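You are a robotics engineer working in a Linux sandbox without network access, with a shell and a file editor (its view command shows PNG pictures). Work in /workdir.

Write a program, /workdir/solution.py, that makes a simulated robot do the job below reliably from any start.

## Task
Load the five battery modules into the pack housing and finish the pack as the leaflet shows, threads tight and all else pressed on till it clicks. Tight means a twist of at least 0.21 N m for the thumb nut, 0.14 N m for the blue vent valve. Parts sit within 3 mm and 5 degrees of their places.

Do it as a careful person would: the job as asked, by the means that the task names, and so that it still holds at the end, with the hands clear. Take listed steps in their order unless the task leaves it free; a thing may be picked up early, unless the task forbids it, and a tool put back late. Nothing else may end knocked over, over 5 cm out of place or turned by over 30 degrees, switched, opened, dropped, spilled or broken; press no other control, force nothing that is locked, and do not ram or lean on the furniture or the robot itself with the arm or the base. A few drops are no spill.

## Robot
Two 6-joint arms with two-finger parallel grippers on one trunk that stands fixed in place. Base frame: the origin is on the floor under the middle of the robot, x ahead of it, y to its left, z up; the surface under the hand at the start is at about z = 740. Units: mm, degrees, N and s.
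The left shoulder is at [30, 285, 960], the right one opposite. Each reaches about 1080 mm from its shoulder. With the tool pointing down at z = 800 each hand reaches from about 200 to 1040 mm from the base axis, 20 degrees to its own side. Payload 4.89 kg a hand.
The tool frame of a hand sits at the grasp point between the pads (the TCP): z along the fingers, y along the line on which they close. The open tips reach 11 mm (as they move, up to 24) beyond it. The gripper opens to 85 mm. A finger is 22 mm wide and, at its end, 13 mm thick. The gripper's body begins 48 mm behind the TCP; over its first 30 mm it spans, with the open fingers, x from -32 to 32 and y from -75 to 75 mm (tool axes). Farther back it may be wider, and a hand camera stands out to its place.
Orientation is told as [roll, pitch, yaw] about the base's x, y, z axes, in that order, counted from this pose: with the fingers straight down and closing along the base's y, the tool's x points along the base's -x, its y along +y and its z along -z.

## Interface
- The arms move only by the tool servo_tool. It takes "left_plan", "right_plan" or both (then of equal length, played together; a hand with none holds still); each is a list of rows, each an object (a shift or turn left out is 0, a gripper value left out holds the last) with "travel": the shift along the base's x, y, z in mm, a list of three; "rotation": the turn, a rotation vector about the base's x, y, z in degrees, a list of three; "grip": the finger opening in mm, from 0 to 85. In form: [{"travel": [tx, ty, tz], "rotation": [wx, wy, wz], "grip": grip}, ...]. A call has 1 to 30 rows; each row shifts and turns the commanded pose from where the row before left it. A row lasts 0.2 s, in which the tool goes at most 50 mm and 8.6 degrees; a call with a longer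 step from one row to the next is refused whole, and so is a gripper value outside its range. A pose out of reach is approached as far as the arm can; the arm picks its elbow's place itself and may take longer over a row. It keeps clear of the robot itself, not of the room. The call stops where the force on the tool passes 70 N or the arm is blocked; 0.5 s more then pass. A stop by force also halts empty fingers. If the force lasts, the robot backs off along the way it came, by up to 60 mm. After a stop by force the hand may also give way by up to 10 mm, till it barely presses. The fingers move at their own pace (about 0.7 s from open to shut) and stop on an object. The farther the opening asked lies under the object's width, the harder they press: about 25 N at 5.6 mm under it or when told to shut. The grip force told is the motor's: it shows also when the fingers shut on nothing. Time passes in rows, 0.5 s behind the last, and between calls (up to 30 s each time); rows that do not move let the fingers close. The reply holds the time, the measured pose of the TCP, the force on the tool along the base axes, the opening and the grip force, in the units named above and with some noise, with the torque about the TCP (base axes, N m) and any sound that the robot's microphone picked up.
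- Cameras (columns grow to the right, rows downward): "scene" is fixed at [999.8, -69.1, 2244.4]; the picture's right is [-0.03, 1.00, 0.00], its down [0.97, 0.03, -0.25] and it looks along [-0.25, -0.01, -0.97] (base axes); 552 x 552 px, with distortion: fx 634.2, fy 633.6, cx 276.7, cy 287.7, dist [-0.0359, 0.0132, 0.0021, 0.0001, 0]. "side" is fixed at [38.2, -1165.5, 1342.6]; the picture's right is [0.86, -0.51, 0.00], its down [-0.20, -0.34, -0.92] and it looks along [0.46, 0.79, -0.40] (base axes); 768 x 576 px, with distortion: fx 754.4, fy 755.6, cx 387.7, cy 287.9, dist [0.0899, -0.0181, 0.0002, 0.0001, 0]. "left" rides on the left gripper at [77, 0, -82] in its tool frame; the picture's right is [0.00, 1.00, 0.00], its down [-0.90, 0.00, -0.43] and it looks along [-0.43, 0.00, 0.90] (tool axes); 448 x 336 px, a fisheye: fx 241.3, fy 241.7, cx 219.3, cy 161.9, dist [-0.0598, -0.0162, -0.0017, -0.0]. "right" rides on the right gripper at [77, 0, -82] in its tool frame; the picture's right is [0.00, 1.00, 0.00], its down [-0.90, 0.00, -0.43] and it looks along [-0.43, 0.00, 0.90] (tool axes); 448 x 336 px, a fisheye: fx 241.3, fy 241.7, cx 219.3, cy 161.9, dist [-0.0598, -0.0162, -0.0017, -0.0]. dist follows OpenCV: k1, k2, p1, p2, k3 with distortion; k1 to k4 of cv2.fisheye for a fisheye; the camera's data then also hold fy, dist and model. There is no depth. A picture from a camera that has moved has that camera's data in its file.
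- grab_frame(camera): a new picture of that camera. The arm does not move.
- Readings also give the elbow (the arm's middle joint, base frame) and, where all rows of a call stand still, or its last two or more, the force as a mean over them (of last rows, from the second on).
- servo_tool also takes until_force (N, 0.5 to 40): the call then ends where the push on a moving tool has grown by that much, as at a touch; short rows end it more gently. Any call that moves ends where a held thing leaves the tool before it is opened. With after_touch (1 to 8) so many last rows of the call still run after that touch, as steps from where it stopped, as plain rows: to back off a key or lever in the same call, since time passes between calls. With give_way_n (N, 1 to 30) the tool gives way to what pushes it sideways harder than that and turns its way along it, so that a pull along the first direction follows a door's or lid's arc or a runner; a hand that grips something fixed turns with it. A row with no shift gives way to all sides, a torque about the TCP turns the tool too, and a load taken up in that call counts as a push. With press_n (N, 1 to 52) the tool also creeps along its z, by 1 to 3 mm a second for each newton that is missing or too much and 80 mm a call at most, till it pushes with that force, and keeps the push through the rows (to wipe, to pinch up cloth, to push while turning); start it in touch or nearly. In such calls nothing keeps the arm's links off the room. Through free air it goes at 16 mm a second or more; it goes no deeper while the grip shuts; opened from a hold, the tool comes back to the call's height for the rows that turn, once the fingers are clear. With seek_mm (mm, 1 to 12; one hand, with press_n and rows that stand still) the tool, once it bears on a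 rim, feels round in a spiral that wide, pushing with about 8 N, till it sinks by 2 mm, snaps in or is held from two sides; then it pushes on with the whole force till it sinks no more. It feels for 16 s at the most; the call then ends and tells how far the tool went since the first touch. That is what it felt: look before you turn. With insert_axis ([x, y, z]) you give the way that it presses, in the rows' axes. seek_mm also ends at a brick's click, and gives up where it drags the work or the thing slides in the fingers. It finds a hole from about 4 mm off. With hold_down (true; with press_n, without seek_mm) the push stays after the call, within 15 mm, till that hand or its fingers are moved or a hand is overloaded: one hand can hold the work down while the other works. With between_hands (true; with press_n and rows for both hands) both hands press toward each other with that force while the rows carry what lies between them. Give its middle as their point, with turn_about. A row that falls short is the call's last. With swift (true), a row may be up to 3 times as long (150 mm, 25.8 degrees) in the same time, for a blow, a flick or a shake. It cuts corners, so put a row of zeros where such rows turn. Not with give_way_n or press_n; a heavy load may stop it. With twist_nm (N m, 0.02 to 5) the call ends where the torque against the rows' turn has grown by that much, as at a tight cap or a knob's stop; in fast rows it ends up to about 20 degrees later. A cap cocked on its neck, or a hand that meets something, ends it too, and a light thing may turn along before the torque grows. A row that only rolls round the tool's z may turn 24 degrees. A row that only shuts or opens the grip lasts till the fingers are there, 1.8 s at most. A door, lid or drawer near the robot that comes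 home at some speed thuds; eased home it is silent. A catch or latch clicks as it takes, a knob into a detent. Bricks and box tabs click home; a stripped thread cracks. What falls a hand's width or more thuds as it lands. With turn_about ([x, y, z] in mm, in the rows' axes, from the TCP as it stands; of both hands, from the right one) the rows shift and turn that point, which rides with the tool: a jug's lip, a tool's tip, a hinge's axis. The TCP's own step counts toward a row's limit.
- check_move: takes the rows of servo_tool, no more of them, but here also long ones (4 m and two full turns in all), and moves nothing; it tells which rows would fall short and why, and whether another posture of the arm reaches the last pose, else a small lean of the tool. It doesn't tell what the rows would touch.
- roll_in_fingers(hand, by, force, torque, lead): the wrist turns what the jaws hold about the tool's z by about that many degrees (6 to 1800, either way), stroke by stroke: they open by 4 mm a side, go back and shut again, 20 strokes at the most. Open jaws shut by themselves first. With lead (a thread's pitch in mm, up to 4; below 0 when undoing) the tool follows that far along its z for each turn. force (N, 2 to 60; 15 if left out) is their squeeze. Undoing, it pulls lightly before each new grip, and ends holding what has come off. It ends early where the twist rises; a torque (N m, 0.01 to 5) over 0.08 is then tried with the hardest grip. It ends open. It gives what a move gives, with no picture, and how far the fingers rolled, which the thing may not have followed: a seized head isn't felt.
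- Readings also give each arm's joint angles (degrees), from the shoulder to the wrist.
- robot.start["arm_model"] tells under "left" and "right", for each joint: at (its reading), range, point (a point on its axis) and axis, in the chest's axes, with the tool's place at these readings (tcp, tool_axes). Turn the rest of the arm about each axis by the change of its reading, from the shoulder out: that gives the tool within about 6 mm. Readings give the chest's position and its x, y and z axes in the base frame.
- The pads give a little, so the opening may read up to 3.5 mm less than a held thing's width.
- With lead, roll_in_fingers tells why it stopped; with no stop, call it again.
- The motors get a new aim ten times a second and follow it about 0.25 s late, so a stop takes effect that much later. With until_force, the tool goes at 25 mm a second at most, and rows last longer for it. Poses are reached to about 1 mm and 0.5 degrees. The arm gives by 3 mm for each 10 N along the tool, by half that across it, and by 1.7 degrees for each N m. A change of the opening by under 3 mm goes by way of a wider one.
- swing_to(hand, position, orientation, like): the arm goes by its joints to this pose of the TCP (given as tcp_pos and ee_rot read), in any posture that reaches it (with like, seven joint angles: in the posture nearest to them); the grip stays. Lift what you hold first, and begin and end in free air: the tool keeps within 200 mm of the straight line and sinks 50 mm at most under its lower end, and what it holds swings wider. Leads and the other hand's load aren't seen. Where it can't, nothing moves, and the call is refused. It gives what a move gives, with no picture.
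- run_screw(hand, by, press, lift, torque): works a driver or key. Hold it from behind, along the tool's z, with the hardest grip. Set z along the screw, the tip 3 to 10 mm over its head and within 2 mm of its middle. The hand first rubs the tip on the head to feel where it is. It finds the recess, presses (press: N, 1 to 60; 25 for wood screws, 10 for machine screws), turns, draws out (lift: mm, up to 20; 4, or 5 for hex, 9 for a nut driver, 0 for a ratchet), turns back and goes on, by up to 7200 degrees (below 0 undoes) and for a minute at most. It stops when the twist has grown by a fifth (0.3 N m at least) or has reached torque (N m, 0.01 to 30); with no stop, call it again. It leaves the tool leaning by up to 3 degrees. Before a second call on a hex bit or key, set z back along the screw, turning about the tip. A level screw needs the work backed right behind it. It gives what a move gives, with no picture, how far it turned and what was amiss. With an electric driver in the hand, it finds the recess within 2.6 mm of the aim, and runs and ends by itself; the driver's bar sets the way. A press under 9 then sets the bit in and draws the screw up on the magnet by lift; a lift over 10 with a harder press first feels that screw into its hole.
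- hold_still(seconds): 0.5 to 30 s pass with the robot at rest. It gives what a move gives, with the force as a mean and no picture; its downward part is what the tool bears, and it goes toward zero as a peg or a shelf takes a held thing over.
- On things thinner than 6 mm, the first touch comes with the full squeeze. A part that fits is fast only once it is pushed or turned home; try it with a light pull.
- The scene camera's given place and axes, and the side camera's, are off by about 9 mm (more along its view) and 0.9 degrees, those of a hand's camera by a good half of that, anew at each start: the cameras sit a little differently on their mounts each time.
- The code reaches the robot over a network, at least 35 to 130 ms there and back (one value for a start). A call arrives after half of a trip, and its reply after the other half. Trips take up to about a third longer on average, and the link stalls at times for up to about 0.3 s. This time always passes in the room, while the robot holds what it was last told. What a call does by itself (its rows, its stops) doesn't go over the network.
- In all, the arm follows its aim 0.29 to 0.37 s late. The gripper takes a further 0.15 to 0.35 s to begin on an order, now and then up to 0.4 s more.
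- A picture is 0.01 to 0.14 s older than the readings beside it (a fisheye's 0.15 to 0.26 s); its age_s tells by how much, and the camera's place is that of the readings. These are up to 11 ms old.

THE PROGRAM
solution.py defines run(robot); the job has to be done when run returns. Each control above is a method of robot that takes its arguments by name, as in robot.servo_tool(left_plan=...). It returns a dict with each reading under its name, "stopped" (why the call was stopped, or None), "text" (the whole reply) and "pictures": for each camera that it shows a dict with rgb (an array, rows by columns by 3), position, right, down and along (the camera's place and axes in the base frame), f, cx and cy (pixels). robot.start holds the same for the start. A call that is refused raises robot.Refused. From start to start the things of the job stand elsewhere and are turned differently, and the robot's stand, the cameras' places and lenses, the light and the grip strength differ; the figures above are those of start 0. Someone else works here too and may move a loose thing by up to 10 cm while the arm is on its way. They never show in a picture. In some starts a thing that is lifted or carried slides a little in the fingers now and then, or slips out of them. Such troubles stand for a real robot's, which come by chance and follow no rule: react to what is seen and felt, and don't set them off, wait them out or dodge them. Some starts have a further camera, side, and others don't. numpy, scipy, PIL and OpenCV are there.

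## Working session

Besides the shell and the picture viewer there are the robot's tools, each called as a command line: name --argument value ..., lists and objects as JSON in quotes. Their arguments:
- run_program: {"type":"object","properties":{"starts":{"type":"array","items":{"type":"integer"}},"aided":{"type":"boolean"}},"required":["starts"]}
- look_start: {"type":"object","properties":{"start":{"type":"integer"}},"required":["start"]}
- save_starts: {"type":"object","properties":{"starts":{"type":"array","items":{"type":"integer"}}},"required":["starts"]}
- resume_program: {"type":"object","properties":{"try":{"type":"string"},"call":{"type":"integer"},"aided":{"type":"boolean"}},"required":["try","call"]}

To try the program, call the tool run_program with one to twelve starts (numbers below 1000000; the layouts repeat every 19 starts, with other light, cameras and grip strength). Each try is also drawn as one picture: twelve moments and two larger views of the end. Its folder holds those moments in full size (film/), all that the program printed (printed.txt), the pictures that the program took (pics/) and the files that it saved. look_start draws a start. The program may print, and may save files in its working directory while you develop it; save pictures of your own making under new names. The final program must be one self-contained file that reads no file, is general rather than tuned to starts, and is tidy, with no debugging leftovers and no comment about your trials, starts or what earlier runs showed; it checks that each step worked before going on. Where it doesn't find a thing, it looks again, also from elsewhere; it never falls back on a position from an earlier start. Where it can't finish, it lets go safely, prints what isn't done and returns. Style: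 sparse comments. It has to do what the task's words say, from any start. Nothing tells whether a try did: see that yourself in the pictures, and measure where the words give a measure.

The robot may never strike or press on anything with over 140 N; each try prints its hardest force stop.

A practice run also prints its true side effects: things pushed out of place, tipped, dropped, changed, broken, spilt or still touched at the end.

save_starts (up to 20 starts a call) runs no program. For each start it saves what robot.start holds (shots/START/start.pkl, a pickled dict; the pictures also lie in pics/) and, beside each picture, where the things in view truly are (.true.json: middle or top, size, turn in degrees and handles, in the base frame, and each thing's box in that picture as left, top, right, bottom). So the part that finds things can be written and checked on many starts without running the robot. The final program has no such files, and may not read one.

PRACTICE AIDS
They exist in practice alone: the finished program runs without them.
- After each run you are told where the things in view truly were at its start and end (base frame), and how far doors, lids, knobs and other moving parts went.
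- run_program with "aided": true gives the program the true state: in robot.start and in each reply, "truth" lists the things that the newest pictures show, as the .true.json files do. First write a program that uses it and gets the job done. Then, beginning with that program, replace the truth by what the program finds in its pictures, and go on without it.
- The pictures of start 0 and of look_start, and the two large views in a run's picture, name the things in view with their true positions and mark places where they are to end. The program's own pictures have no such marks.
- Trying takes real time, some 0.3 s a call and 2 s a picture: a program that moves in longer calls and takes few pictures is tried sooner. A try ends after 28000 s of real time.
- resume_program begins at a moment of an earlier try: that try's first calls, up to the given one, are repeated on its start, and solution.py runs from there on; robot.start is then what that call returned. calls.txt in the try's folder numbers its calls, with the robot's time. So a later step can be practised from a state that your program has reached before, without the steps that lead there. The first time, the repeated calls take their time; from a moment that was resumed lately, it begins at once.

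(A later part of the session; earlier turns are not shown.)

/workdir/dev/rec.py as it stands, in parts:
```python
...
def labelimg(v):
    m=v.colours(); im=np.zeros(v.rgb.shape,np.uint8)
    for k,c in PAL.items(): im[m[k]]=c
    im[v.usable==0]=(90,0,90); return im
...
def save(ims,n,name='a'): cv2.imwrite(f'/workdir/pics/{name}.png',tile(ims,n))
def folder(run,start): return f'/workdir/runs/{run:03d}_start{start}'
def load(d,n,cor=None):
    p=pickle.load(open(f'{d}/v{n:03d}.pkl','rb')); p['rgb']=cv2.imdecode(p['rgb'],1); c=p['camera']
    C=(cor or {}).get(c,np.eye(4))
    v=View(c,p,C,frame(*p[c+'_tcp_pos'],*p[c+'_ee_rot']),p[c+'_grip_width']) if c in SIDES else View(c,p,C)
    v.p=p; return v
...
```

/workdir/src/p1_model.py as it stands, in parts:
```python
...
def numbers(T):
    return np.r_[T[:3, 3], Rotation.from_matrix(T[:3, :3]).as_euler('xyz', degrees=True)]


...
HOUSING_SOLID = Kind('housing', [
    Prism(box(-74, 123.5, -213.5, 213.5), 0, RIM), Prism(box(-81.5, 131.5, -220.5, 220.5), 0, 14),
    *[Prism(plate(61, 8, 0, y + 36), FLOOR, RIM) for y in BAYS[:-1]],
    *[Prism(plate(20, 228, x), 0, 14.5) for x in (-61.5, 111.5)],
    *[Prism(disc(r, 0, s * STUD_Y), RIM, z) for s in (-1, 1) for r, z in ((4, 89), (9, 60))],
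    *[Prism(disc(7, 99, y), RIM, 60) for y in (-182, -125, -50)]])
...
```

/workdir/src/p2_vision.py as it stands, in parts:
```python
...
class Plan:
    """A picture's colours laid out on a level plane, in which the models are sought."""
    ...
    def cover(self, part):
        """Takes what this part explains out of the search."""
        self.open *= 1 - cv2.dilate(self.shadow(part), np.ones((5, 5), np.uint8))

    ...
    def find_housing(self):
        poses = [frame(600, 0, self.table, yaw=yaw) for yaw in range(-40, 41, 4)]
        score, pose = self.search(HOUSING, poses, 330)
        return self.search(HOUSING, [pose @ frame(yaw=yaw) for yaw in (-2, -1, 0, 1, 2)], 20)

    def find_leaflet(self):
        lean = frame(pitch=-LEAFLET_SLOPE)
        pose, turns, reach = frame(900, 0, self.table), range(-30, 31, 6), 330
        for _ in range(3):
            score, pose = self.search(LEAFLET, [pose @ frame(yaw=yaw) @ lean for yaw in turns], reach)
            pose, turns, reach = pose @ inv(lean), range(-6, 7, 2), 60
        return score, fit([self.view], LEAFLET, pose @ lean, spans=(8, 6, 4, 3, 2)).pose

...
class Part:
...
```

run_program --starts '[33,34,35,36,37,39,40,41,42,43,44,45]' --aided false

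```text
start 33: the program ran to its end; ended at 1424 s after 831 calls; force stops 0; side effects: none; picture: runs/025_start33/film.png
truly, at the start (base frame, mm): small battery module middle [656.0, 343.0, 766.0], turned -177.0 degrees; small battery module middle [500.0, 347.0, 766.0], turned -21.0 degrees; small battery module middle [672.0, 230.0, 766.0], turned 85.0 degrees; small battery module middle [488.0, -406.0, 766.0], turned 19.0 degrees; small battery module middle [627.0, -348.0, 766.0], turned -2.0 degrees; black clamp bar middle [710.0, -39.0, 757.0], turned -88.0 degrees; thumb nut middle [771.0, -6.0, 749.0], turned 3.0 degrees; thumb nut middle [778.0, -117.0, 749.0], turned -55.0 degrees; orange busbar link middle [715.0, -479.0, 750.0], turned 127.0 degrees; orange busbar link middle [730.0, -323.0, 750.0], turned -68.0 degrees; orange busbar link middle [807.0, -445.0, 750.0], turned 101.0 degrees; orange busbar link middle [844.0, -308.0, 750.0], turned -83.0 degrees; red pole cover middle [755.0, 370.0, 751.0], turned -121.0 degrees; black pole cover middle [814.0, -174.0, 751.0], turned 48.0 degrees; yellow coolant cap middle [832.0, -10.0, 751.0], turned -103.0 degrees; yellow coolant cap middle [572.0, 222.0, 751.0], turned -86.0 degrees
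truly, at the end (base frame, mm): small battery module middle [535.0, -29.0, 788.0], turned -90.0 degrees; small battery module middle [534.0, -174.0, 788.0], turned -90.0 degrees; small battery module middle [535.0, 42.0, 788.0], turned 90.0 degrees; small battery module middle [535.0, -102.0, 788.0], turned 90.0 degrees; small battery module middle [535.0, 114.0, 788.0], turned -89.0 degrees; black clamp bar middle [534.0, -30.0, 807.0], turned -90.0 degrees; thumb nut middle [535.0, -228.0, 821.0], turned -24.0 degrees; thumb nut middle [535.0, 168.0, 821.0], turned -95.0 degrees; orange busbar link middle [490.0, 6.0, 813.0], turned 90.0 degrees; orange busbar link middle [490.0, -138.0, 813.0], turned -90.0 degrees; orange busbar link middle [580.0, 78.0, 813.0], turned 90.0 degrees; orange busbar link middle [580.0, -66.0, 813.0], turned -90.0 degrees; red pole cover middle [490.0, 114.0, 814.0], turned -123.0 degrees; black pole cover middle [580.0, -174.0, 814.0], turned 48.0 degrees; yellow coolant cap middle [634.0, -212.0, 794.0], turned -108.0 degrees; yellow coolant cap middle [634.0, -155.0, 794.0], turned -72.0 degrees
The pack is done.
real 1792 cpu 61

start 34: the program ran to its end; ended at 1551 s after 926 calls; force stops 0; side effects: none; picture: runs/025_start34/film.png
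truly, at the start (base frame, mm): small battery module middle [574.0, 349.0, 766.0], turned 11.0 degrees; small battery module middle [663.0, 306.0, 766.0], turned 3.0 degrees; small battery module middle [761.0, 338.0, 766.0], turned 9.0 degrees; small battery module middle [683.0, -522.0, 766.0], turned -14.0 degrees; small battery module middle [649.0, -327.0, 766.0], turned -93.0 degrees; black clamp bar middle [810.0, -30.0, 757.0], turned -90.0 degrees; thumb nut middle [940.0, -39.0, 749.0], turned -106.0 degrees; thumb nut middle [977.0, -261.0, 749.0], turned 176.0 degrees; orange busbar link middle [744.0, -375.0, 750.0], turned -85.0 degrees; orange busbar link middle [929.0, -322.0, 750.0], turned 169.0 degrees; orange busbar link middle [816.0, -274.0, 750.0], turned 179.0 degrees; orange busbar link middle [977.0, -419.0, 750.0], turned -31.0 degrees; red pole cover middle [911.0, -165.0, 751.0], turned -124.0 degrees; black pole cover middle [881.0, -119.0, 751.0], turned 1.0 degrees; yellow coolant cap middle [996.0, 321.0, 751.0], turned 101.0 degrees; yellow coolant cap middle [767.0, 237.0, 751.0], turned -80.0 degrees
truly, at the end (base frame, mm): small battery module middle [635.0, -174.0, 788.0], turned -90.0 degrees; small battery module middle [634.0, 42.0, 788.0], turned 90.0 degrees; small battery module middle [635.0, -31.0, 788.0], turned -90.0 degrees; small battery module middle [636.0, -102.0, 788.0], turned 90.0 degrees; small battery module middle [635.0, 114.0, 788.0], turned -90.0 degrees; black clamp bar middle [635.0, -30.0, 807.0], turned -90.0 degrees; thumb nut middle [635.0, 168.0, 821.0], turned -174.0 degrees; thumb nut middle [635.0, -228.0, 821.0], turned 166.0 degrees; orange busbar link middle [680.0, -66.0, 813.0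], turned -90.0 degrees; orange busbar link middle [590.0, 6.0, 813.0], turned 90.0 degrees; orange busbar link middle [590.0, -138.0, 813.0], turned 90.0 degrees; orange busbar link middle [680.0, 78.0, 813.0], turned -91.0 degrees; red pole cover middle [590.0, 114.0, 814.0], turned -65.0 degrees; black pole cover middle [680.0, -174.0, 814.0], turned 33.0 degrees; yellow coolant cap middle [734.0, -155.0, 795.0], turned 104.0 degrees; yellow coolant cap middle [734.0, -212.0, 794.0], turned 174.0 degrees
The pack is done.
real 2013 cpu 69

start 35: the program ran to its end; ended at 1578 s after 967 calls; force stops 0; side effects: none; picture: runs/025_start35/film.png
truly, at the start (base frame, mm): small battery module middle [430.0, 389.0, 766.0], turned 161.0 degrees; small battery module middle [550.0, 404.0, 766.0], turned -12.0 degrees; small battery module middle [803.0, 373.0, 766.0], turned 3.0 degrees; small battery module middle [413.0, -258.0, 766.0], turned -2.0 degrees; small battery module middle [510.0, -238.0, 766.0], turned -4.0 degrees; black clamp bar middle [675.0, 58.0, 757.0], turned -84.0 degrees; thumb nut middle [655.0, 320.0, 749.0], turned -177.0 degrees; thumb nut middle [767.0, 59.0, 749.0], turned 9.0 degrees; orange busbar link middle [585.0, -268.0, 750.0], turned -86.0 degrees; orange busbar link middle [478.0, -393.0, 750.0], turned 9.0 degrees; orange busbar link middle [634.0, -457.0, 750.0], turned 116.0 degrees; orange busbar link middle [694.0, -257.0, 750.0], turned 51.0 degrees; red pole cover middle [720.0, 328.0, 751.0], turned -80.0 degrees; black pole cover middle [570.0, -191.0, 751.0], turned 178.0 degrees; yellow coolant cap middle [542.0, 304.0, 751.0], turned -154.0 degrees; yellow coolant cap middle [629.0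, 388.0, 751.0], turned -127.0 degrees
truly, at the end (base frame, mm): small battery module middle [485.0, -74.0, 788.0], turned -90.0 degrees; small battery module middle [485.0, 142.0, 788.0], turned 90.0 degrees; small battery module middle [485.0, 214.0, 788.0], turned -90.0 degrees; small battery module middle [485.0, 70.0, 788.0], turned -90.0 degrees; small battery module middle [485.0, -2.0, 788.0], turned 90.0 degrees; black clamp bar middle [485.0, 70.0, 807.0], turned -90.0 degrees; thumb nut middle [485.0, 268.0, 821.0], turned 157.0 degrees; thumb nut middle [485.0, -128.0, 821.0], turned -56.0 degrees; orange busbar link middle [530.0, 34.0, 813.0], turned -90.0 degrees; orange busbar link middle [440.0, -38.0, 813.0], turned 90.0 degrees; orange busbar link middle [530.0, 178.0, 813.0], turned 90.0 degrees; orange busbar link middle [440.0, 106.0, 813.0], turned 90.0 degrees; red pole cover middle [440.0, 214.0, 814.0], turned -79.0 degrees; black pole cover middle [530.0, -74.0, 814.0], turned -138.0 degrees; yellow coolant cap middle [584.0, -55.0, 795.0], turned 174.0 degrees; yellow coolant cap middle [584.0, -112.0, 794.0], turned -142.0 degrees
Trying again: the module slid in the fingers.
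The pack is done.
real 2075 cpu 150

start 36: the program ran to its end; ended at 1509 s after 916 calls; force stops 0; side effects: none; picture: runs/025_start36/film.png
truly, at the start (base frame, mm): small battery module middle [518.0, 428.0, 766.0], turned -11.0 degrees; small battery module middle [621.0, 537.0, 766.0], turned 168.0 degrees; small battery module middle [724.0, 398.0, 766.0], turned -81.0 degrees; small battery module middle [523.0, -197.0, 766.0], turned -17.0 degrees; small battery module middle [614.0, -190.0, 766.0], turned 3.0 degrees; black clamp bar middle [760.0, 120.0, 757.0], turned -90.0 degrees; thumb nut middle [965.0, 371.0, 749.0], turned -64.0 degrees; thumb nut middle [839.0, 201.0, 749.0], turned -139.0 degrees; orange busbar link middle [691.0, -186.0, 750.0], turned -89.0 degrees; orange busbar link middle [615.0, -354.0, 750.0], turned 5.0 degrees; orange busbar link middle [822.0, -191.0, 750.0], turned -23.0 degrees; orange busbar link middle [835.0, -88.0, 750.0], turned -77.0 degrees; red pole cover middle [890.0, 368.0, 751.0], turned -65.0 degrees; black pole cover middle [862.0, 48.0, 751.0], turned -19.0 degrees; yellow coolant cap middle [820.0, 142.0, 751.0], turned -131.0 degrees; yellow coolant cap middle [813.0, 272.0, 751.0], turned -75.0 degrees
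truly, at the end (base frame, mm): small battery module middle [585.0, 120.0, 788.0], turned -90.0 degrees; small battery module middle [584.0, 192.0, 788.0], turned 90.0 degrees; small battery module middle [585.0, 264.0, 788.0], turned -90.0 degrees; small battery module middle [586.0, 47.0, 788.0], turned 90.0 degrees; small battery module middle [584.0, -24.0, 788.0], turned -90.0 degrees; black clamp bar middle [584.0, 120.0, 807.0], turned -90.0 degrees; thumb nut middle [585.0, 318.0, 821.0], turned -153.0 degrees; thumb nut middle [585.0, -78.0, 821.0], turned -151.0 degrees; orange busbar link middle [540.0, 12.0, 813.0], turned -90.0 degrees; orange busbar link middle [630.0, 228.0, 813.0], turned 90.0 degrees; orange busbar link middle [630.0, 84.0, 813.0], turned -90.0 degrees; orange busbar link middle [540.0, 156.0, 813.0], turned -90.0 degrees; red pole cover middle [540.0, 264.0, 814.0], turned -67.0 degrees; black pole cover middle [630.0, -24.0, 814.0], turned -18.0 degrees; yellow coolant cap middle [684.0, -62.0, 794.0], turned -131.0 degrees; yellow coolant cap middle [684.0, -5.0, 794.0], turned -74.0 degrees
Trying again: the link slid in the fingers.
The pack is done.
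real 2060 cpu 79

start 37: the program ran to its end; ended at 1737 s after 1019 calls; force stops 0; side effects: none; picture: runs/025_start37/film.png
truly, at the start (base frame, mm): small battery module middle [509.0, 399.0, 766.0], turned 13.0 degrees; small battery module middle [621.0, 540.0, 766.0], turned 177.0 degrees; small battery module middle [715.0, 419.0, 766.0], turned 7.0 degrees; small battery module middle [571.0, -242.0, 766.0], turned 167.0 degrees; small battery module middle [576.0, -430.0, 766.0], turned -91.0 degrees; black clamp bar middle [779.0, 60.0, 757.0], turned -89.0 degrees; thumb nut middle [855.0, 152.0, 749.0], turned 37.0 degrees; thumb nut middle [921.0, -268.0, 749.0], turned 171.0 degrees; orange busbar link middle [838.0, -433.0, 750.0], turned -140.0 degrees; orange busbar link middle [754.0, -204.0, 750.0], turned -161.0 degrees; orange busbar link middle [659.0, -227.0, 750.0], turned 74.0 degrees; orange busbar link middle [873.0, -173.0, 750.0], turned 85.0 degrees; red pole cover middle [837.0, 257.0, 751.0], turned 18.0 degrees; black pole cover middle [868.0, 92.0, 751.0], turned 30.0 degrees; yellow coolant cap middle [850.0, -60.0, 751.0], turned 163.0 degrees; yellow coolant cap middle [595.0, 348.0, 751.0], turned -86.0 degrees
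truly, at the end (base frame, mm): small battery module middle [585.0, -74.0, 788.0], turned -90.0 degrees; small battery module middle [585.0, 142.0, 788.0], turned 90.0 degrees; small battery module middle [585.0, 214.0, 788.0], turned -90.0 degrees; small battery module middle [585.0, 70.0, 788.0], turned -90.0 degrees; small battery module middle [585.0, -1.0, 788.0], turned 90.0 degrees; black clamp bar middle [585.0, 70.0, 807.0], turned -90.0 degrees; thumb nut middle [585.0, -128.0, 821.0], turned 19.0 degrees; thumb nut middle [585.0, 268.0, 821.0], turned 91.0 degrees; orange busbar link middle [630.0, 34.0, 813.0], turned -90.0 degrees; orange busbar link middle [630.0, 178.0, 813.0], turned -90.0 degrees; orange busbar link middle [540.0, -38.0, 813.0], turned 90.0 degrees; orange busbar link middle [540.0, 106.0, 813.0], turned 90.0 degrees; red pole cover middle [540.0, 214.0, 814.0], turned 19.0 degrees; black pole cover middle [630.0, -74.0, 814.0], turned 32.0 degrees; yellow coolant cap middle [684.0, -54.0, 795.0], turned 163.0 degrees; yellow coolant cap middle [684.0, -112.0, 794.0], turned -100.0 degrees
Trying again: the module slid in the fingers.
Trying again: the arm fell short.
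Trying again: stopped in row 2 (right hand): the held thing left the tool; the commanded pose is now the measured one.
The pack is done.
real 2379 cpu 169

start 39: the program ran to its end; ended at 1339 s after 841 calls; force stops 0; side effects: none; picture: runs/025_start39/film.png
truly, at the start (base frame, mm): small battery module middle [526.0, 408.0, 766.0], turned -8.0 degrees; small battery module middle [724.0, 404.0, 766.0], turned 8.0 degrees; small battery module middle [629.0, 379.0, 766.0], turned -3.0 degrees; small battery module middle [482.0, -289.0, 766.0], turned -20.0 degrees; small battery module middle [597.0, -278.0, 766.0], turned 8.0 degrees; black clamp bar middle [714.0, 80.0, 757.0], turned -88.0 degrees; thumb nut middle [776.0, 199.0, 749.0], turned 65.0 degrees; thumb nut middle [773.0, 144.0, 749.0], turned -174.0 degrees; orange busbar link middle [712.0, -202.0, 750.0], turned -175.0 degrees; orange busbar link middle [722.0, -290.0, 750.0], turned -114.0 degrees; orange busbar link middle [898.0, -252.0, 750.0], turned -3.0 degrees; orange busbar link middle [866.0, -170.0, 750.0], turned -10.0 degrees; red pole cover middle [777.0, 87.0, 751.0], turned -148.0 degrees; black pole cover middle [787.0, -36.0, 751.0], turned -112.0 degrees; yellow coolant cap middle [892.0, 346.0, 751.0], turned -78.0 degrees; yellow coolant cap middle [825.0, 400.0, 751.0], turned 177.0 degrees
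truly, at the end (base frame, mm): small battery module middle [534.0, 214.0, 788.0], turned -90.0 degrees; small battery module middle [535.0, 142.0, 788.0], turned 90.0 degrees; small battery module middle [534.0, 70.0, 788.0], turned -90.0 degrees; small battery module middle [536.0, -2.0, 788.0], turned 90.0 degrees; small battery module middle [535.0, -74.0, 788.0], turned -90.0 degrees; black clamp bar middle [535.0, 71.0, 807.0], turned -90.0 degrees; thumb nut middle [535.0, 268.0, 821.0], turned -12.0 degrees; thumb nut middle [535.0, -128.0, 821.0], turned 167.0 degrees; orange busbar link middle [490.0, -38.0, 813.0], turned -90.0 degrees; orange busbar link middle [580.0, 34.0, 813.0], turned -90.0 degrees; orange busbar link middle [490.0, 106.0, 813.0], turned -91.0 degrees; orange busbar link middle [580.0, 178.0, 813.0], turned -90.0 degrees; red pole cover middle [490.0, 214.0, 814.0], turned -88.0 degrees; black pole cover middle [580.0, -74.0, 814.0], turned -112.0 degrees; yellow coolant cap middle [634.0, -55.0, 795.0], turned -64.0 degrees; yellow coolant cap middle [634.0, -112.0, 794.0], turned 178.0 degrees
The pack is done.
real 1729 cpu 58

start 40: the program ran to its end; ended at 1322 s after 836 calls; force stops 0; side effects: none; picture: runs/025_start40/film.png
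truly, at the start (base frame, mm): small battery module middle [479.0, 313.0, 766.0], turned -17.0 degrees; small battery module middle [614.0, 317.0, 766.0], turned -150.0 degrees; small battery module middle [723.0, 376.0, 766.0], turned -9.0 degrees; small battery module middle [503.0, -345.0, 766.0], turned -176.0 degrees; small battery module middle [598.0, -364.0, 766.0], turned 4.0 degrees; black clamp bar middle [710.0, -30.0, 757.0], turned -90.0 degrees; thumb nut middle [825.0, 37.0, 749.0], turned -119.0 degrees; thumb nut middle [900.0, 184.0, 749.0], turned 77.0 degrees; orange busbar link middle [722.0, -307.0, 750.0], turned -161.0 degrees; orange busbar link middle [444.0, -425.0, 750.0], turned -87.0 degrees; orange busbar link middle [723.0, -449.0, 750.0], turned 106.0 degrees; orange busbar link middle [783.0, -194.0, 750.0], turned 114.0 degrees; red pole cover middle [828.0, -101.0, 751.0], turned -35.0 degrees; black pole cover middle [766.0, 38.0, 751.0], turned 27.0 degrees; yellow coolant cap middle [848.0, 141.0, 751.0], turned -20.0 degrees; yellow coolant cap middle [836.0, 231.0, 751.0], turned 103.0 degrees
truly, at the end (base frame, mm): small battery module middle [535.0, -30.0, 788.0], turned -90.0 degrees; small battery module middle [535.0, 42.0, 788.0], turned 90.0 degrees; small battery module middle [535.0, 114.0, 788.0], turned -90.0 degrees; small battery module middle [535.0, -102.0, 788.0], turned 90.0 degrees; small battery module middle [535.0, -174.0, 788.0], turned -90.0 degrees; black clamp bar middle [535.0, -30.0, 807.0], turned -90.0 degrees; thumb nut middle [535.0, -228.0, 821.0], turned -167.0 degrees; thumb nut middle [535.0, 168.0, 821.0], turned 34.0 degrees; orange busbar link middle [490.0, 6.0, 813.0], turned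 -90.0 degrees; orange busbar link middle [490.0, -138.0, 813.0], turned -90.0 degrees; orange busbar link middle [580.0, 78.0, 813.0], turned 90.0 degrees; orange busbar link middle [580.0, -66.0, 813.0], turned 90.0 degrees; red pole cover middle [490.0, 114.0, 814.0], turned -33.0 degrees; black pole cover middle [580.0, -174.0, 814.0], turned 27.0 degrees; yellow coolant cap middle [634.0, -155.0, 795.0], turned -21.0 degrees; yellow coolant cap middle [634.0, -212.0, 794.0], turned 103.0 degrees
The pack is done.
real 1739 cpu 54

start 41: the program ran to its end; ended at 1514 s after 914 calls; force stops 0; side effects: none; picture: runs/025_start41/film.png
truly, at the start (base frame, mm): small battery module middle [511.0, 564.0, 766.0], turned -4.0 degrees; small battery module middle [642.0, 438.0, 766.0], turned -13.0 degrees; small battery module middle [808.0, 428.0, 766.0], turned 85.0 degrees; small battery module middle [499.0, -188.0, 766.0], turned -172.0 degrees; small battery module middle [587.0, -331.0, 766.0], turned -180.0 degrees; black clamp bar middle [760.0, 120.0, 757.0], turned -90.0 degrees; thumb nut middle [826.0, 138.0, 749.0], turned 39.0 degrees; thumb nut middle [873.0, -48.0, 749.0], turned 79.0 degrees; orange busbar link middle [785.0, -400.0, 750.0], turned -17.0 degrees; orange busbar link middle [626.0, -161.0, 750.0], turned 125.0 degrees; orange busbar link middle [870.0, -202.0, 750.0], turned -176.0 degrees; orange busbar link middle [812.0, 16.0, 750.0], turned -90.0 degrees; red pole cover middle [851.0, 368.0, 751.0], turned 178.0 degrees; black pole cover middle [841.0, -118.0, 751.0], turned 118.0 degrees; yellow coolant cap middle [882.0, 155.0, 751.0], turned 112.0 degrees; yellow coolant cap middle [701.0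, 578.0, 751.0], turned -176.0 degrees
truly, at the end (base frame, mm): small battery module middle [585.0, -24.0, 788.0], turned -90.0 degrees; small battery module middle [584.0, 193.0, 788.0], turned 90.0 degrees; small battery module middle [585.0, 48.0, 788.0], turned 90.0 degrees; small battery module middle [585.0, 264.0, 788.0], turned -90.0 degrees; small battery module middle [585.0, 120.0, 788.0], turned -90.0 degrees; black clamp bar middle [585.0, 121.0, 807.0], turned -90.0 degrees; thumb nut middle [585.0, -78.0, 821.0], turned -1.0 degrees; thumb nut middle [585.0, 318.0, 821.0], turned 20.0 degrees; orange busbar link middle [630.0, 84.0, 813.0], turned -90.0 degrees; orange busbar link middle [540.0, 12.0, 813.0], turned 90.0 degrees; orange busbar link middle [540.0, 156.0, 813.0], turned -90.0 degrees; orange busbar link middle [630.0, 228.0, 813.0], turned -91.0 degrees; red pole cover middle [540.0, 264.0, 814.0], turned 179.0 degrees; black pole cover middle [630.0, -24.0, 814.0], turned 117.0 degrees; yellow coolant cap middle [684.0, -5.0, 794.0], turned 109.0 degrees; yellow coolant cap middle [684.0, -62.0, 794.0], turned -178.0 degrees
Trying again: the service plug sticks on its way in.
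The pack is done.
real 1965 cpu 74

start 42: the program ran to its end; ended at 1700 s after 999 calls; force stops 0; side effects: none; picture: runs/025_start42/film.png
truly, at the start (base frame, mm): small battery module middle [523.0, 350.0, 766.0], turned 168.0 degrees; small battery module middle [624.0, 396.0, 766.0], turned -17.0 degrees; small battery module middle [743.0, 361.0, 766.0], turned 90.0 degrees; small battery module middle [569.0, -296.0, 766.0], turned 41.0 degrees; small battery module middle [635.0, -480.0, 766.0], turned 120.0 degrees; black clamp bar middle [758.0, 23.0, 757.0], turned -89.0 degrees; thumb nut middle [841.0, 226.0, 749.0], turned -148.0 degrees; thumb nut middle [872.0, 79.0, 749.0], turned 61.0 degrees; orange busbar link middle [828.0, -410.0, 750.0], turned -175.0 degrees; orange busbar link middle [694.0, -338.0, 750.0], turned 138.0 degrees; orange busbar link middle [808.0, -276.0, 750.0], turned 163.0 degrees; orange busbar link middle [839.0, -179.0, 750.0], turned -7.0 degrees; red pole cover middle [940.0, 211.0, 751.0], turned 142.0 degrees; black pole cover middle [855.0, -331.0, 751.0], turned 86.0 degrees; yellow coolant cap middle [756.0, 299.0, 751.0], turned -138.0 degrees; yellow coolant cap middle [856.0, 140.0, 751.0], turned 112.0 degrees
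truly, at the end (base frame, mm): small battery module middle [585.0, 21.0, 788.0], turned -90.0 degrees; small battery module middle [584.0, 93.0, 788.0], turned 90.0 degrees; small battery module middle [585.0, 164.0, 788.0], turned -90.0 degrees; small battery module middle [585.0, -124.0, 788.0], turned -90.0 degrees; small battery module middle [585.0, -51.0, 788.0], turned 90.0 degrees; black clamp bar middle [584.0, 21.0, 807.0], turned -90.0 degrees; thumb nut middle [585.0, 218.0, 821.0], turned 141.0 degrees; thumb nut middle [585.0, -178.0, 821.0], turned 48.0 degrees; orange busbar link middle [630.0, 128.0, 813.0], turned -90.0 degrees; orange busbar link middle [540.0, -88.0, 813.0], turned 90.0 degrees; orange busbar link middle [630.0, -16.0, 813.0], turned 90.0 degrees; orange busbar link middle [540.0, 56.0, 813.0], turned -90.0 degrees; red pole cover middle [540.0, 164.0, 814.0], turned 109.0 degrees; black pole cover middle [630.0, -124.0, 814.0], turned 86.0 degrees; yellow coolant cap middle [684.0, -162.0, 794.0], turned -141.0 degrees; yellow coolant cap middle [684.0, -105.0, 794.0], turned 109.0 degrees
Trying again: the controller slid in the fingers.
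Trying again: stopped in row 13 (right hand): the held thing left the tool; the commanded pose is now the measured one.
The pack is done.
real 2247 cpu 108

start 43: the program ran to its end; ended at 13 s after 6 calls; force stops 0; side effects: none; picture: runs/025_start43/film.png
truly, at the start (base frame, mm): small battery module middle [524.0, 403.0, 766.0], turned -4.0 degrees; small battery module middle [628.0, 391.0, 766.0], turned -4.0 degrees; small battery module middle [718.0, 394.0, 766.0], turned -162.0 degrees; small battery module middle [543.0, -273.0, 766.0], turned 6.0 degrees; small battery module middle [620.0, -267.0, 766.0], turned 1.0 degrees; black clamp bar middle [765.0, 54.0, 757.0], turned -91.0 degrees; thumb nut middle [818.0, 323.0, 749.0], turned -150.0 degrees; thumb nut middle [828.0, 252.0, 749.0], turned 39.0 degrees; orange busbar link middle [853.0, -371.0, 750.0], turned -17.0 degrees; orange busbar link middle [759.0, -385.0, 750.0], turned -114.0 degrees; orange busbar link middle [820.0, -268.0, 750.0], turned -63.0 degrees; orange busbar link middle [844.0, 11.0, 750.0], turned -65.0 degrees; red pole cover middle [823.0, 124.0, 751.0], turned -91.0 degrees; black pole cover middle [745.0, -260.0, 751.0], turned 124.0 degrees; yellow coolant cap middle [487.0, 247.0, 751.0], turned 11.0 degrees; yellow coolant cap middle [767.0, 494.0, 751.0], turned -163.0 degrees
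truly, at the end (base frame, mm): small battery module middle [524.0, 403.0, 766.0], turned -4.0 degrees; small battery module middle [628.0, 391.0, 766.0], turned -4.0 degrees; small battery module middle [718.0, 394.0, 766.0], turned -162.0 degrees; small battery module middle [543.0, -273.0, 766.0], turned 6.0 degrees; small battery module middle [620.0, -267.0, 766.0], turned 1.0 degrees; black clamp bar middle [765.0, 54.0, 757.0], turned -91.0 degrees; thumb nut middle [818.0, 323.0, 749.0], turned -150.0 degrees; thumb nut middle [828.0, 252.0, 749.0], turned 39.0 degrees; orange busbar link middle [853.0, -371.0, 750.0], turned -17.0 degrees; orange busbar link middle [759.0, -385.0, 750.0], turned -114.0 degrees; orange busbar link middle [820.0, -268.0, 750.0], turned -63.0 degrees; orange busbar link middle [844.0, 11.0, 750.0], turned -65.0 degrees; red pole cover middle [823.0, 124.0, 751.0], turned -91.0 degrees; black pole cover middle [745.0, -260.0, 751.0], turned 124.0 degrees; yellow coolant cap middle [487.0, 247.0, 751.0], turned 11.0 degrees; yellow coolant cap middle [767.0, 494.0, 751.0], turned -163.0 degrees
Giving up: the leaflet wasn't found.
Not done: fit a module, fit a module, fit a module, fit a module, fit a module, fit a clamp bar, fit a thumb nut, fit a thumb nut, fit a link, fit a link, fit a link, fit a link, fit a red pole cover, fit a black pole cover, fit a coolant cap, fit a coolant cap, fit a vent valve, fit a controller, fit a service plug, tighten thumb nuts, tighten vent valves.
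real 27 cpu 5

start 44: the program ran to its end; ended at 12 s after 6 calls; force stops 0; side effects: none; picture: runs/025_start44/film.png
truly, at the start (base frame, mm): small battery module middle [436.0, 275.0, 766.0], turned 88.0 degrees; small battery module middle [461.0, 416.0, 766.0], turned 160.0 degrees; small battery module middle [600.0, 359.0, 766.0], turned 178.0 degrees; small battery module middle [512.0, -386.0, 766.0], turned 86.0 degrees; small battery module middle [535.0, -298.0, 766.0], turned 79.0 degrees; black clamp bar middle [670.0, 12.0, 757.0], turned -91.0 degrees; thumb nut middle [699.0, 298.0, 749.0], turned 40.0 degrees; thumb nut middle [751.0, -15.0, 749.0], turned -57.0 degrees; orange busbar link middle [815.0, -399.0, 750.0], turned 51.0 degrees; orange busbar link middle [692.0, -445.0, 750.0], turned 43.0 degrees; orange busbar link middle [827.0, -282.0, 750.0], turned 42.0 degrees; orange busbar link middle [744.0, -192.0, 750.0], turned -88.0 degrees; red pole cover middle [741.0, 74.0, 751.0], turned 168.0 degrees; black pole cover middle [763.0, -95.0, 751.0], turned 9.0 degrees; yellow coolant cap middle [768.0, 348.0, 751.0], turned -63.0 degrees; yellow coolant cap middle [725.0, 143.0, 751.0], turned -19.0 degrees
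truly, at the end (base frame, mm): small battery module middle [436.0, 275.0, 766.0], turned 88.0 degrees; small battery module middle [461.0, 416.0, 766.0], turned 160.0 degrees; small battery module middle [600.0, 359.0, 766.0], turned 178.0 degrees; small battery module middle [512.0, -386.0, 766.0], turned 86.0 degrees; small battery module middle [535.0, -298.0, 766.0], turned 79.0 degrees; black clamp bar middle [670.0, 12.0, 757.0], turned -91.0 degrees; thumb nut middle [699.0, 298.0, 749.0], turned 40.0 degrees; thumb nut middle [751.0, -15.0, 749.0], turned -57.0 degrees; orange busbar link middle [815.0, -399.0, 750.0], turned 51.0 degrees; orange busbar link middle [692.0, -445.0, 750.0], turned 43.0 degrees; orange busbar link middle [827.0, -282.0, 750.0], turned 42.0 degrees; orange busbar link middle [744.0, -192.0, 750.0], turned -88.0 degrees; red pole cover middle [741.0, 74.0, 751.0], turned 168.0 degrees; black pole cover middle [763.0, -95.0, 751.0], turned 9.0 degrees; yellow coolant cap middle [768.0, 348.0, 751.0], turned -63.0 degrees; yellow coolant cap middle [725.0, 143.0, 751.0], turned -19.0 degrees
Giving up: the leaflet wasn't found.
Not done: fit a module, fit a module, fit a module, fit a module, fit a module, fit a clamp bar, fit a thumb nut, fit a thumb nut, fit a link, fit a link, fit a link, fit a link, fit a red pole cover, fit a black pole cover, fit a coolant cap, fit a coolant cap, fit a vent valve, fit a controller, fit a service plug, tighten thumb nuts, tighten vent valves.
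real 27 cpu 6

start 45: the program ran to its end; ended at 1547 s after 986 calls; force stops 0; side effects: none; picture: runs/025_start45/film.png
truly, at the start (base frame, mm): small battery module middle [517.0, 350.0, 766.0], turned -13.0 degrees; small battery module middle [623.0, 328.0, 766.0], turned 7.0 degrees; small battery module middle [812.0, 505.0, 766.0], turned 23.0 degrees; small battery module middle [699.0, -398.0, 766.0], turned 87.0 degrees; small battery module middle [878.0, -286.0, 766.0], turned -83.0 degrees; black clamp bar middle [770.0, -18.0, 757.0], turned -95.0 degrees; thumb nut middle [810.0, 292.0, 749.0], turned 172.0 degrees; thumb nut middle [860.0, 120.0, 749.0], turned -129.0 degrees; orange busbar link middle [608.0, -295.0, 750.0], turned 135.0 degrees; orange busbar link middle [820.0, -450.0, 750.0], turned -84.0 degrees; orange busbar link middle [569.0, -403.0, 750.0], turned -87.0 degrees; orange busbar link middle [885.0, -35.0, 750.0], turned -106.0 degrees; red pole cover middle [750.0, 301.0, 751.0], turned 150.0 degrees; black pole cover middle [696.0, 279.0, 751.0], turned 19.0 degrees; yellow coolant cap middle [877.0, 353.0, 751.0], turned -98.0 degrees; yellow coolant cap middle [861.0, 264.0, 751.0], turned 146.0 degrees
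truly, at the end (base frame, mm): small battery module middle [585.0, -124.0, 788.0], turned -90.0 degrees; small battery module middle [584.0, 21.0, 788.0], turned -90.0 degrees; small battery module middle [585.0, 92.0, 788.0], turned 90.0 degrees; small battery module middle [584.0, -51.0, 788.0], turned 90.0 degrees; small battery module middle [585.0, 164.0, 788.0], turned -90.0 degrees; black clamp bar middle [585.0, 19.0, 807.0], turned -90.0 degrees; thumb nut middle [585.0, -178.0, 821.0], turned 82.0 degrees; thumb nut middle [585.0, 218.0, 821.0], turned -132.0 degrees; orange busbar link middle [540.0, -88.0, 813.0], turned 90.0 degrees; orange busbar link middle [540.0, 56.0, 813.0], turned -90.0 degrees; orange busbar link middle [630.0, -16.0, 813.0], turned -90.0 degrees; orange busbar link middle [630.0, 128.0, 813.0], turned -90.0 degrees; red pole cover middle [540.0, 164.0, 814.0], turned 142.0 degrees; black pole cover middle [630.0, -124.0, 814.0], turned 64.0 degrees; yellow coolant cap middle [684.0, -105.0, 794.0], turned -100.0 degrees; yellow coolant cap middle [684.0, -162.0, 794.0], turned 148.0 degrees
The pack is done.
real 2054 cpu 72
```

```bash
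cd /workdir/dev; cat > t31.py <<'EOF'
from rec import *
ims=[]
for st in (43,44,42):
    v=load(folder(25,st),0)
    raw=v.p['rgb'][...,::-1]
    pl=Plan(v); s,g=pl.find_housing(); pl.cover(Part(HOUSING_SOLID,g)); s2,L=pl.find_leaflet()
    print(st,s,numbers(g),s2,numbers(L), np.median(v.p['rgb'][250:300,100:120].reshape(-1,3),0))
    ims+=[raw,labelimg(v)]
save(ims[0::2]+ims[1::2],3)
EOF
python t31.py
```

```text
43 0.3190443631020566 [859.16 299.97 740.     0.     0.     0.  ] 0.17880516745631958 [738.95 347.74 740.     0.   -60.    28.73] [116. 145. 166.]
44 0.31089956916686473 [777.42 179.46 740.     0.     0.    -4.  ] 0.20394605237502894 [574.   217.14 740.    -0.   -60.   -10.99] [ 93. 116. 132.]
42 0.5144450671038545 [618.24  30.39 740.     0.     0.     0.  ] 0.5258340025182946 [973.21 -60.74 740.    -0.   -60.    -7.18] [ 97. 125. 155.]
```

View /workdir/pics/a.png

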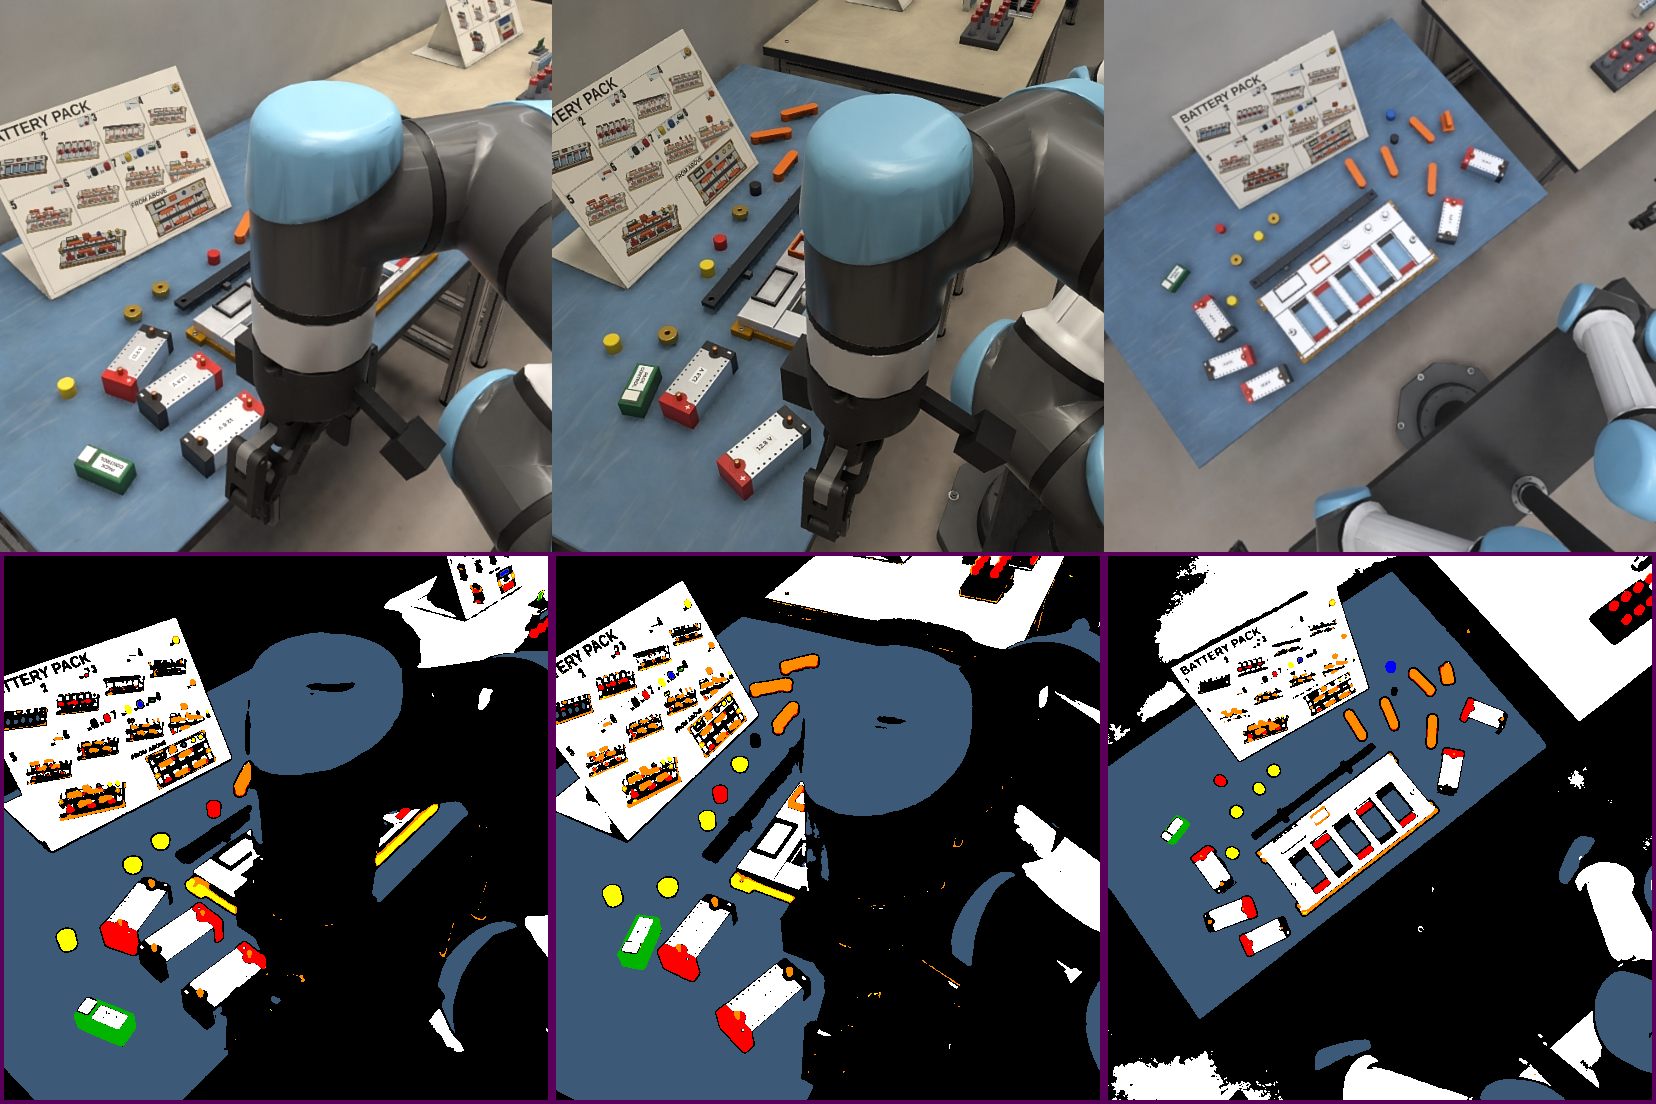

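save_starts --starts '[1000,1001,1002,1003,1004,1005,1006,1007,1008,1009,1010,1011,1012,1013,1014,1015,1016,1017,1018,1019]'

```text
shots/1000: start.pkl, pics/000_scene.true.json, pics/000_right.true.json, pics/000_left.true.json, pics/000_side.true.json
shots/1001: start.pkl, pics/000_scene.true.json, pics/000_right.true.json, pics/000_left.true.json, pics/000_side.true.json
shots/1002: start.pkl, pics/000_scene.true.json, pics/000_right.true.json, pics/000_left.true.json, pics/000_side.true.json
shots/1003: start.pkl, pics/000_scene.true.json, pics/000_right.true.json, pics/000_left.true.json, pics/000_side.true.json
shots/1004: start.pkl, pics/000_scene.true.json, pics/000_right.true.json, pics/000_left.true.json, pics/000_side.true.json
shots/1005: start.pkl, pics/000_scene.true.json, pics/000_right.true.json, pics/000_left.true.json, pics/000_side.true.json
shots/1006: start.pkl, pics/000_scene.true.json, pics/000_right.true.json, pics/000_left.true.json, pics/000_side.true.json
shots/1007: start.pkl, pics/000_scene.true.json, pics/000_right.true.json, pics/000_left.true.json, pics/000_side.true.json
shots/1008: start.pkl, pics/000_scene.true.json, pics/000_right.true.json, pics/000_left.true.json, pics/000_side.true.json
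shots/1009: start.pkl, pics/000_scene.true.json, pics/000_right.true.json, pics/000_left.true.json, pics/000_side.true.json
shots/1010: start.pkl, pics/000_scene.true.json, pics/000_right.true.json, pics/000_left.true.json, pics/000_side.true.json
shots/1011: start.pkl, pics/000_scene.true.json, pics/000_right.true.json, pics/000_left.true.json, pics/000_side.true.json
shots/1012: start.pkl, pics/000_scene.true.json, pics/000_right.true.json, pics/000_left.true.json, pics/000_side.true.json
shots/1013: start.pkl, pics/000_scene.true.json, pics/000_right.true.json, pics/000_left.true.json, pics/000_side.true.json
shots/1014: start.pkl, pics/000_scene.true.json, pics/000_right.true.json, pics/000_left.true.json, pics/000_side.true.json
shots/1015: start.pkl, pics/000_scene.true.json, pics/000_right.true.json, pics/000_left.true.json, pics/000_side.true.json
shots/1016: start.pkl, pics/000_scene.true.json, pics/000_right.true.json, pics/000_left.true.json, pics/000_side.true.json
shots/1017: start.pkl, pics/000_scene.true.json, pics/000_right.true.json, pics/000_left.true.json, pics/000_side.true.json
shots/1018: start.pkl, pics/000_scene.true.json, pics/000_right.true.json, pics/000_left.true.json, pics/000_side.true.json
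shots/1019: start.pkl, pics/000_scene.true.json, pics/000_right.true.json, pics/000_left.true.json, pics/000_side.true.json
```

save_starts --starts '[1020,1021,1022,1023,1024,1025,1026,1027,1028,1029,1030,1031,1032,1033,1034,1035,1036,1037,1038,1039]'

```text
shots/1020: start.pkl, pics/000_scene.true.json, pics/000_right.true.json, pics/000_left.true.json, pics/000_side.true.json
shots/1021: start.pkl, pics/000_scene.true.json, pics/000_right.true.json, pics/000_left.true.json, pics/000_side.true.json
shots/1022: start.pkl, pics/000_scene.true.json, pics/000_right.true.json, pics/000_left.true.json, pics/000_side.true.json
shots/1023: start.pkl, pics/000_scene.true.json, pics/000_right.true.json, pics/000_left.true.json, pics/000_side.true.json
shots/1024: start.pkl, pics/000_scene.true.json, pics/000_right.true.json, pics/000_left.true.json, pics/000_side.true.json
shots/1025: start.pkl, pics/000_scene.true.json, pics/000_right.true.json, pics/000_left.true.json, pics/000_side.true.json
shots/1026: start.pkl, pics/000_scene.true.json, pics/000_right.true.json, pics/000_left.true.json, pics/000_side.true.json
shots/1027: start.pkl, pics/000_scene.true.json, pics/000_right.true.json, pics/000_left.true.json, pics/000_side.true.json
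shots/1028: start.pkl, pics/000_scene.true.json, pics/000_right.true.json, pics/000_left.true.json, pics/000_side.true.json
shots/1029: start.pkl, pics/000_scene.true.json, pics/000_right.true.json, pics/000_left.true.json, pics/000_side.true.json
shots/1030: start.pkl, pics/000_scene.true.json, pics/000_right.true.json, pics/000_left.true.json, pics/000_side.true.json
shots/1031: start.pkl, pics/000_scene.true.json, pics/000_right.true.json, pics/000_left.true.json, pics/000_side.true.json
shots/1032: start.pkl, pics/000_scene.true.json, pics/000_right.true.json, pics/000_left.true.json, pics/000_side.true.json
shots/1033: start.pkl, pics/000_scene.true.json, pics/000_right.true.json, pics/000_left.true.json, pics/000_side.true.json
shots/1034: start.pkl, pics/000_scene.true.json, pics/000_right.true.json, pics/000_left.true.json, pics/000_side.true.json
shots/1035: start.pkl, pics/000_scene.true.json, pics/000_right.true.json, pics/000_left.true.json, pics/000_side.true.json
shots/1036: start.pkl, pics/000_scene.true.json, pics/000_right.true.json, pics/000_left.true.json, pics/000_side.true.json
shots/1037: start.pkl, pics/000_scene.true.json, pics/000_right.true.json, pics/000_left.true.json, pics/000_side.true.json
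shots/1038: start.pkl, pics/000_scene.true.json, pics/000_right.true.json, pics/000_left.true.json, pics/000_side.true.json
shots/1039: start.pkl, pics/000_scene.true.json, pics/000_right.true.json, pics/000_left.true.json, pics/000_side.true.json
```

save_starts --starts '[43,44,1040,1041,1042,1043,1044,1045,1046,1047,1048,1049,1050,1051,1052,1053,1054,1055,1056,1057]'

```text
shots/43: start.pkl, pics/000_scene.true.json, pics/000_right.true.json, pics/000_left.true.json, pics/000_side.true.json
shots/44: start.pkl, pics/000_scene.true.json, pics/000_right.true.json, pics/000_left.true.json, pics/000_side.true.json
shots/1040: start.pkl, pics/000_scene.true.json, pics/000_right.true.json, pics/000_left.true.json, pics/000_side.true.json
shots/1041: start.pkl, pics/000_scene.true.json, pics/000_right.true.json, pics/000_left.true.json, pics/000_side.true.json
shots/1042: start.pkl, pics/000_scene.true.json, pics/000_right.true.json, pics/000_left.true.json, pics/000_side.true.json
shots/1043: start.pkl, pics/000_scene.true.json, pics/000_right.true.json, pics/000_left.true.json, pics/000_side.true.json
shots/1044: start.pkl, pics/000_scene.true.json, pics/000_right.true.json, pics/000_left.true.json, pics/000_side.true.json
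shots/1045: start.pkl, pics/000_scene.true.json, pics/000_right.true.json, pics/000_left.true.json, pics/000_side.true.json
shots/1046: start.pkl, pics/000_scene.true.json, pics/000_right.true.json, pics/000_left.true.json, pics/000_side.true.json
shots/1047: start.pkl, pics/000_scene.true.json, pics/000_right.true.json, pics/000_left.true.json, pics/000_side.true.json
shots/1048: start.pkl, pics/000_scene.true.json, pics/000_right.true.json, pics/000_left.true.json, pics/000_side.true.json
shots/1049: start.pkl, pics/000_scene.true.json, pics/000_right.true.json, pics/000_left.true.json, pics/000_side.true.json
shots/1050: start.pkl, pics/000_scene.true.json, pics/000_right.true.json, pics/000_left.true.json, pics/000_side.true.json
shots/1051: start.pkl, pics/000_scene.true.json, pics/000_right.true.json, pics/000_left.true.json, pics/000_side.true.json
shots/1052: start.pkl, pics/000_scene.true.json, pics/000_right.true.json, pics/000_left.true.json, pics/000_side.true.json
shots/1053: start.pkl, pics/000_scene.true.json, pics/000_right.true.json, pics/000_left.true.json, pics/000_side.true.json
shots/1054: start.pkl, pics/000_scene.true.json, pics/000_right.true.json, pics/000_left.true.json, pics/000_side.true.json
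shots/1055: start.pkl, pics/000_scene.true.json, pics/000_right.true.json, pics/000_left.true.json, pics/000_side.true.json
shots/1056: start.pkl, pics/000_scene.true.json, pics/000_right.true.json, pics/000_left.true.json, pics/000_side.true.json
shots/1057: start.pkl, pics/000_scene.true.json, pics/000_right.true.json, pics/000_left.true.json, pics/000_side.true.json
```

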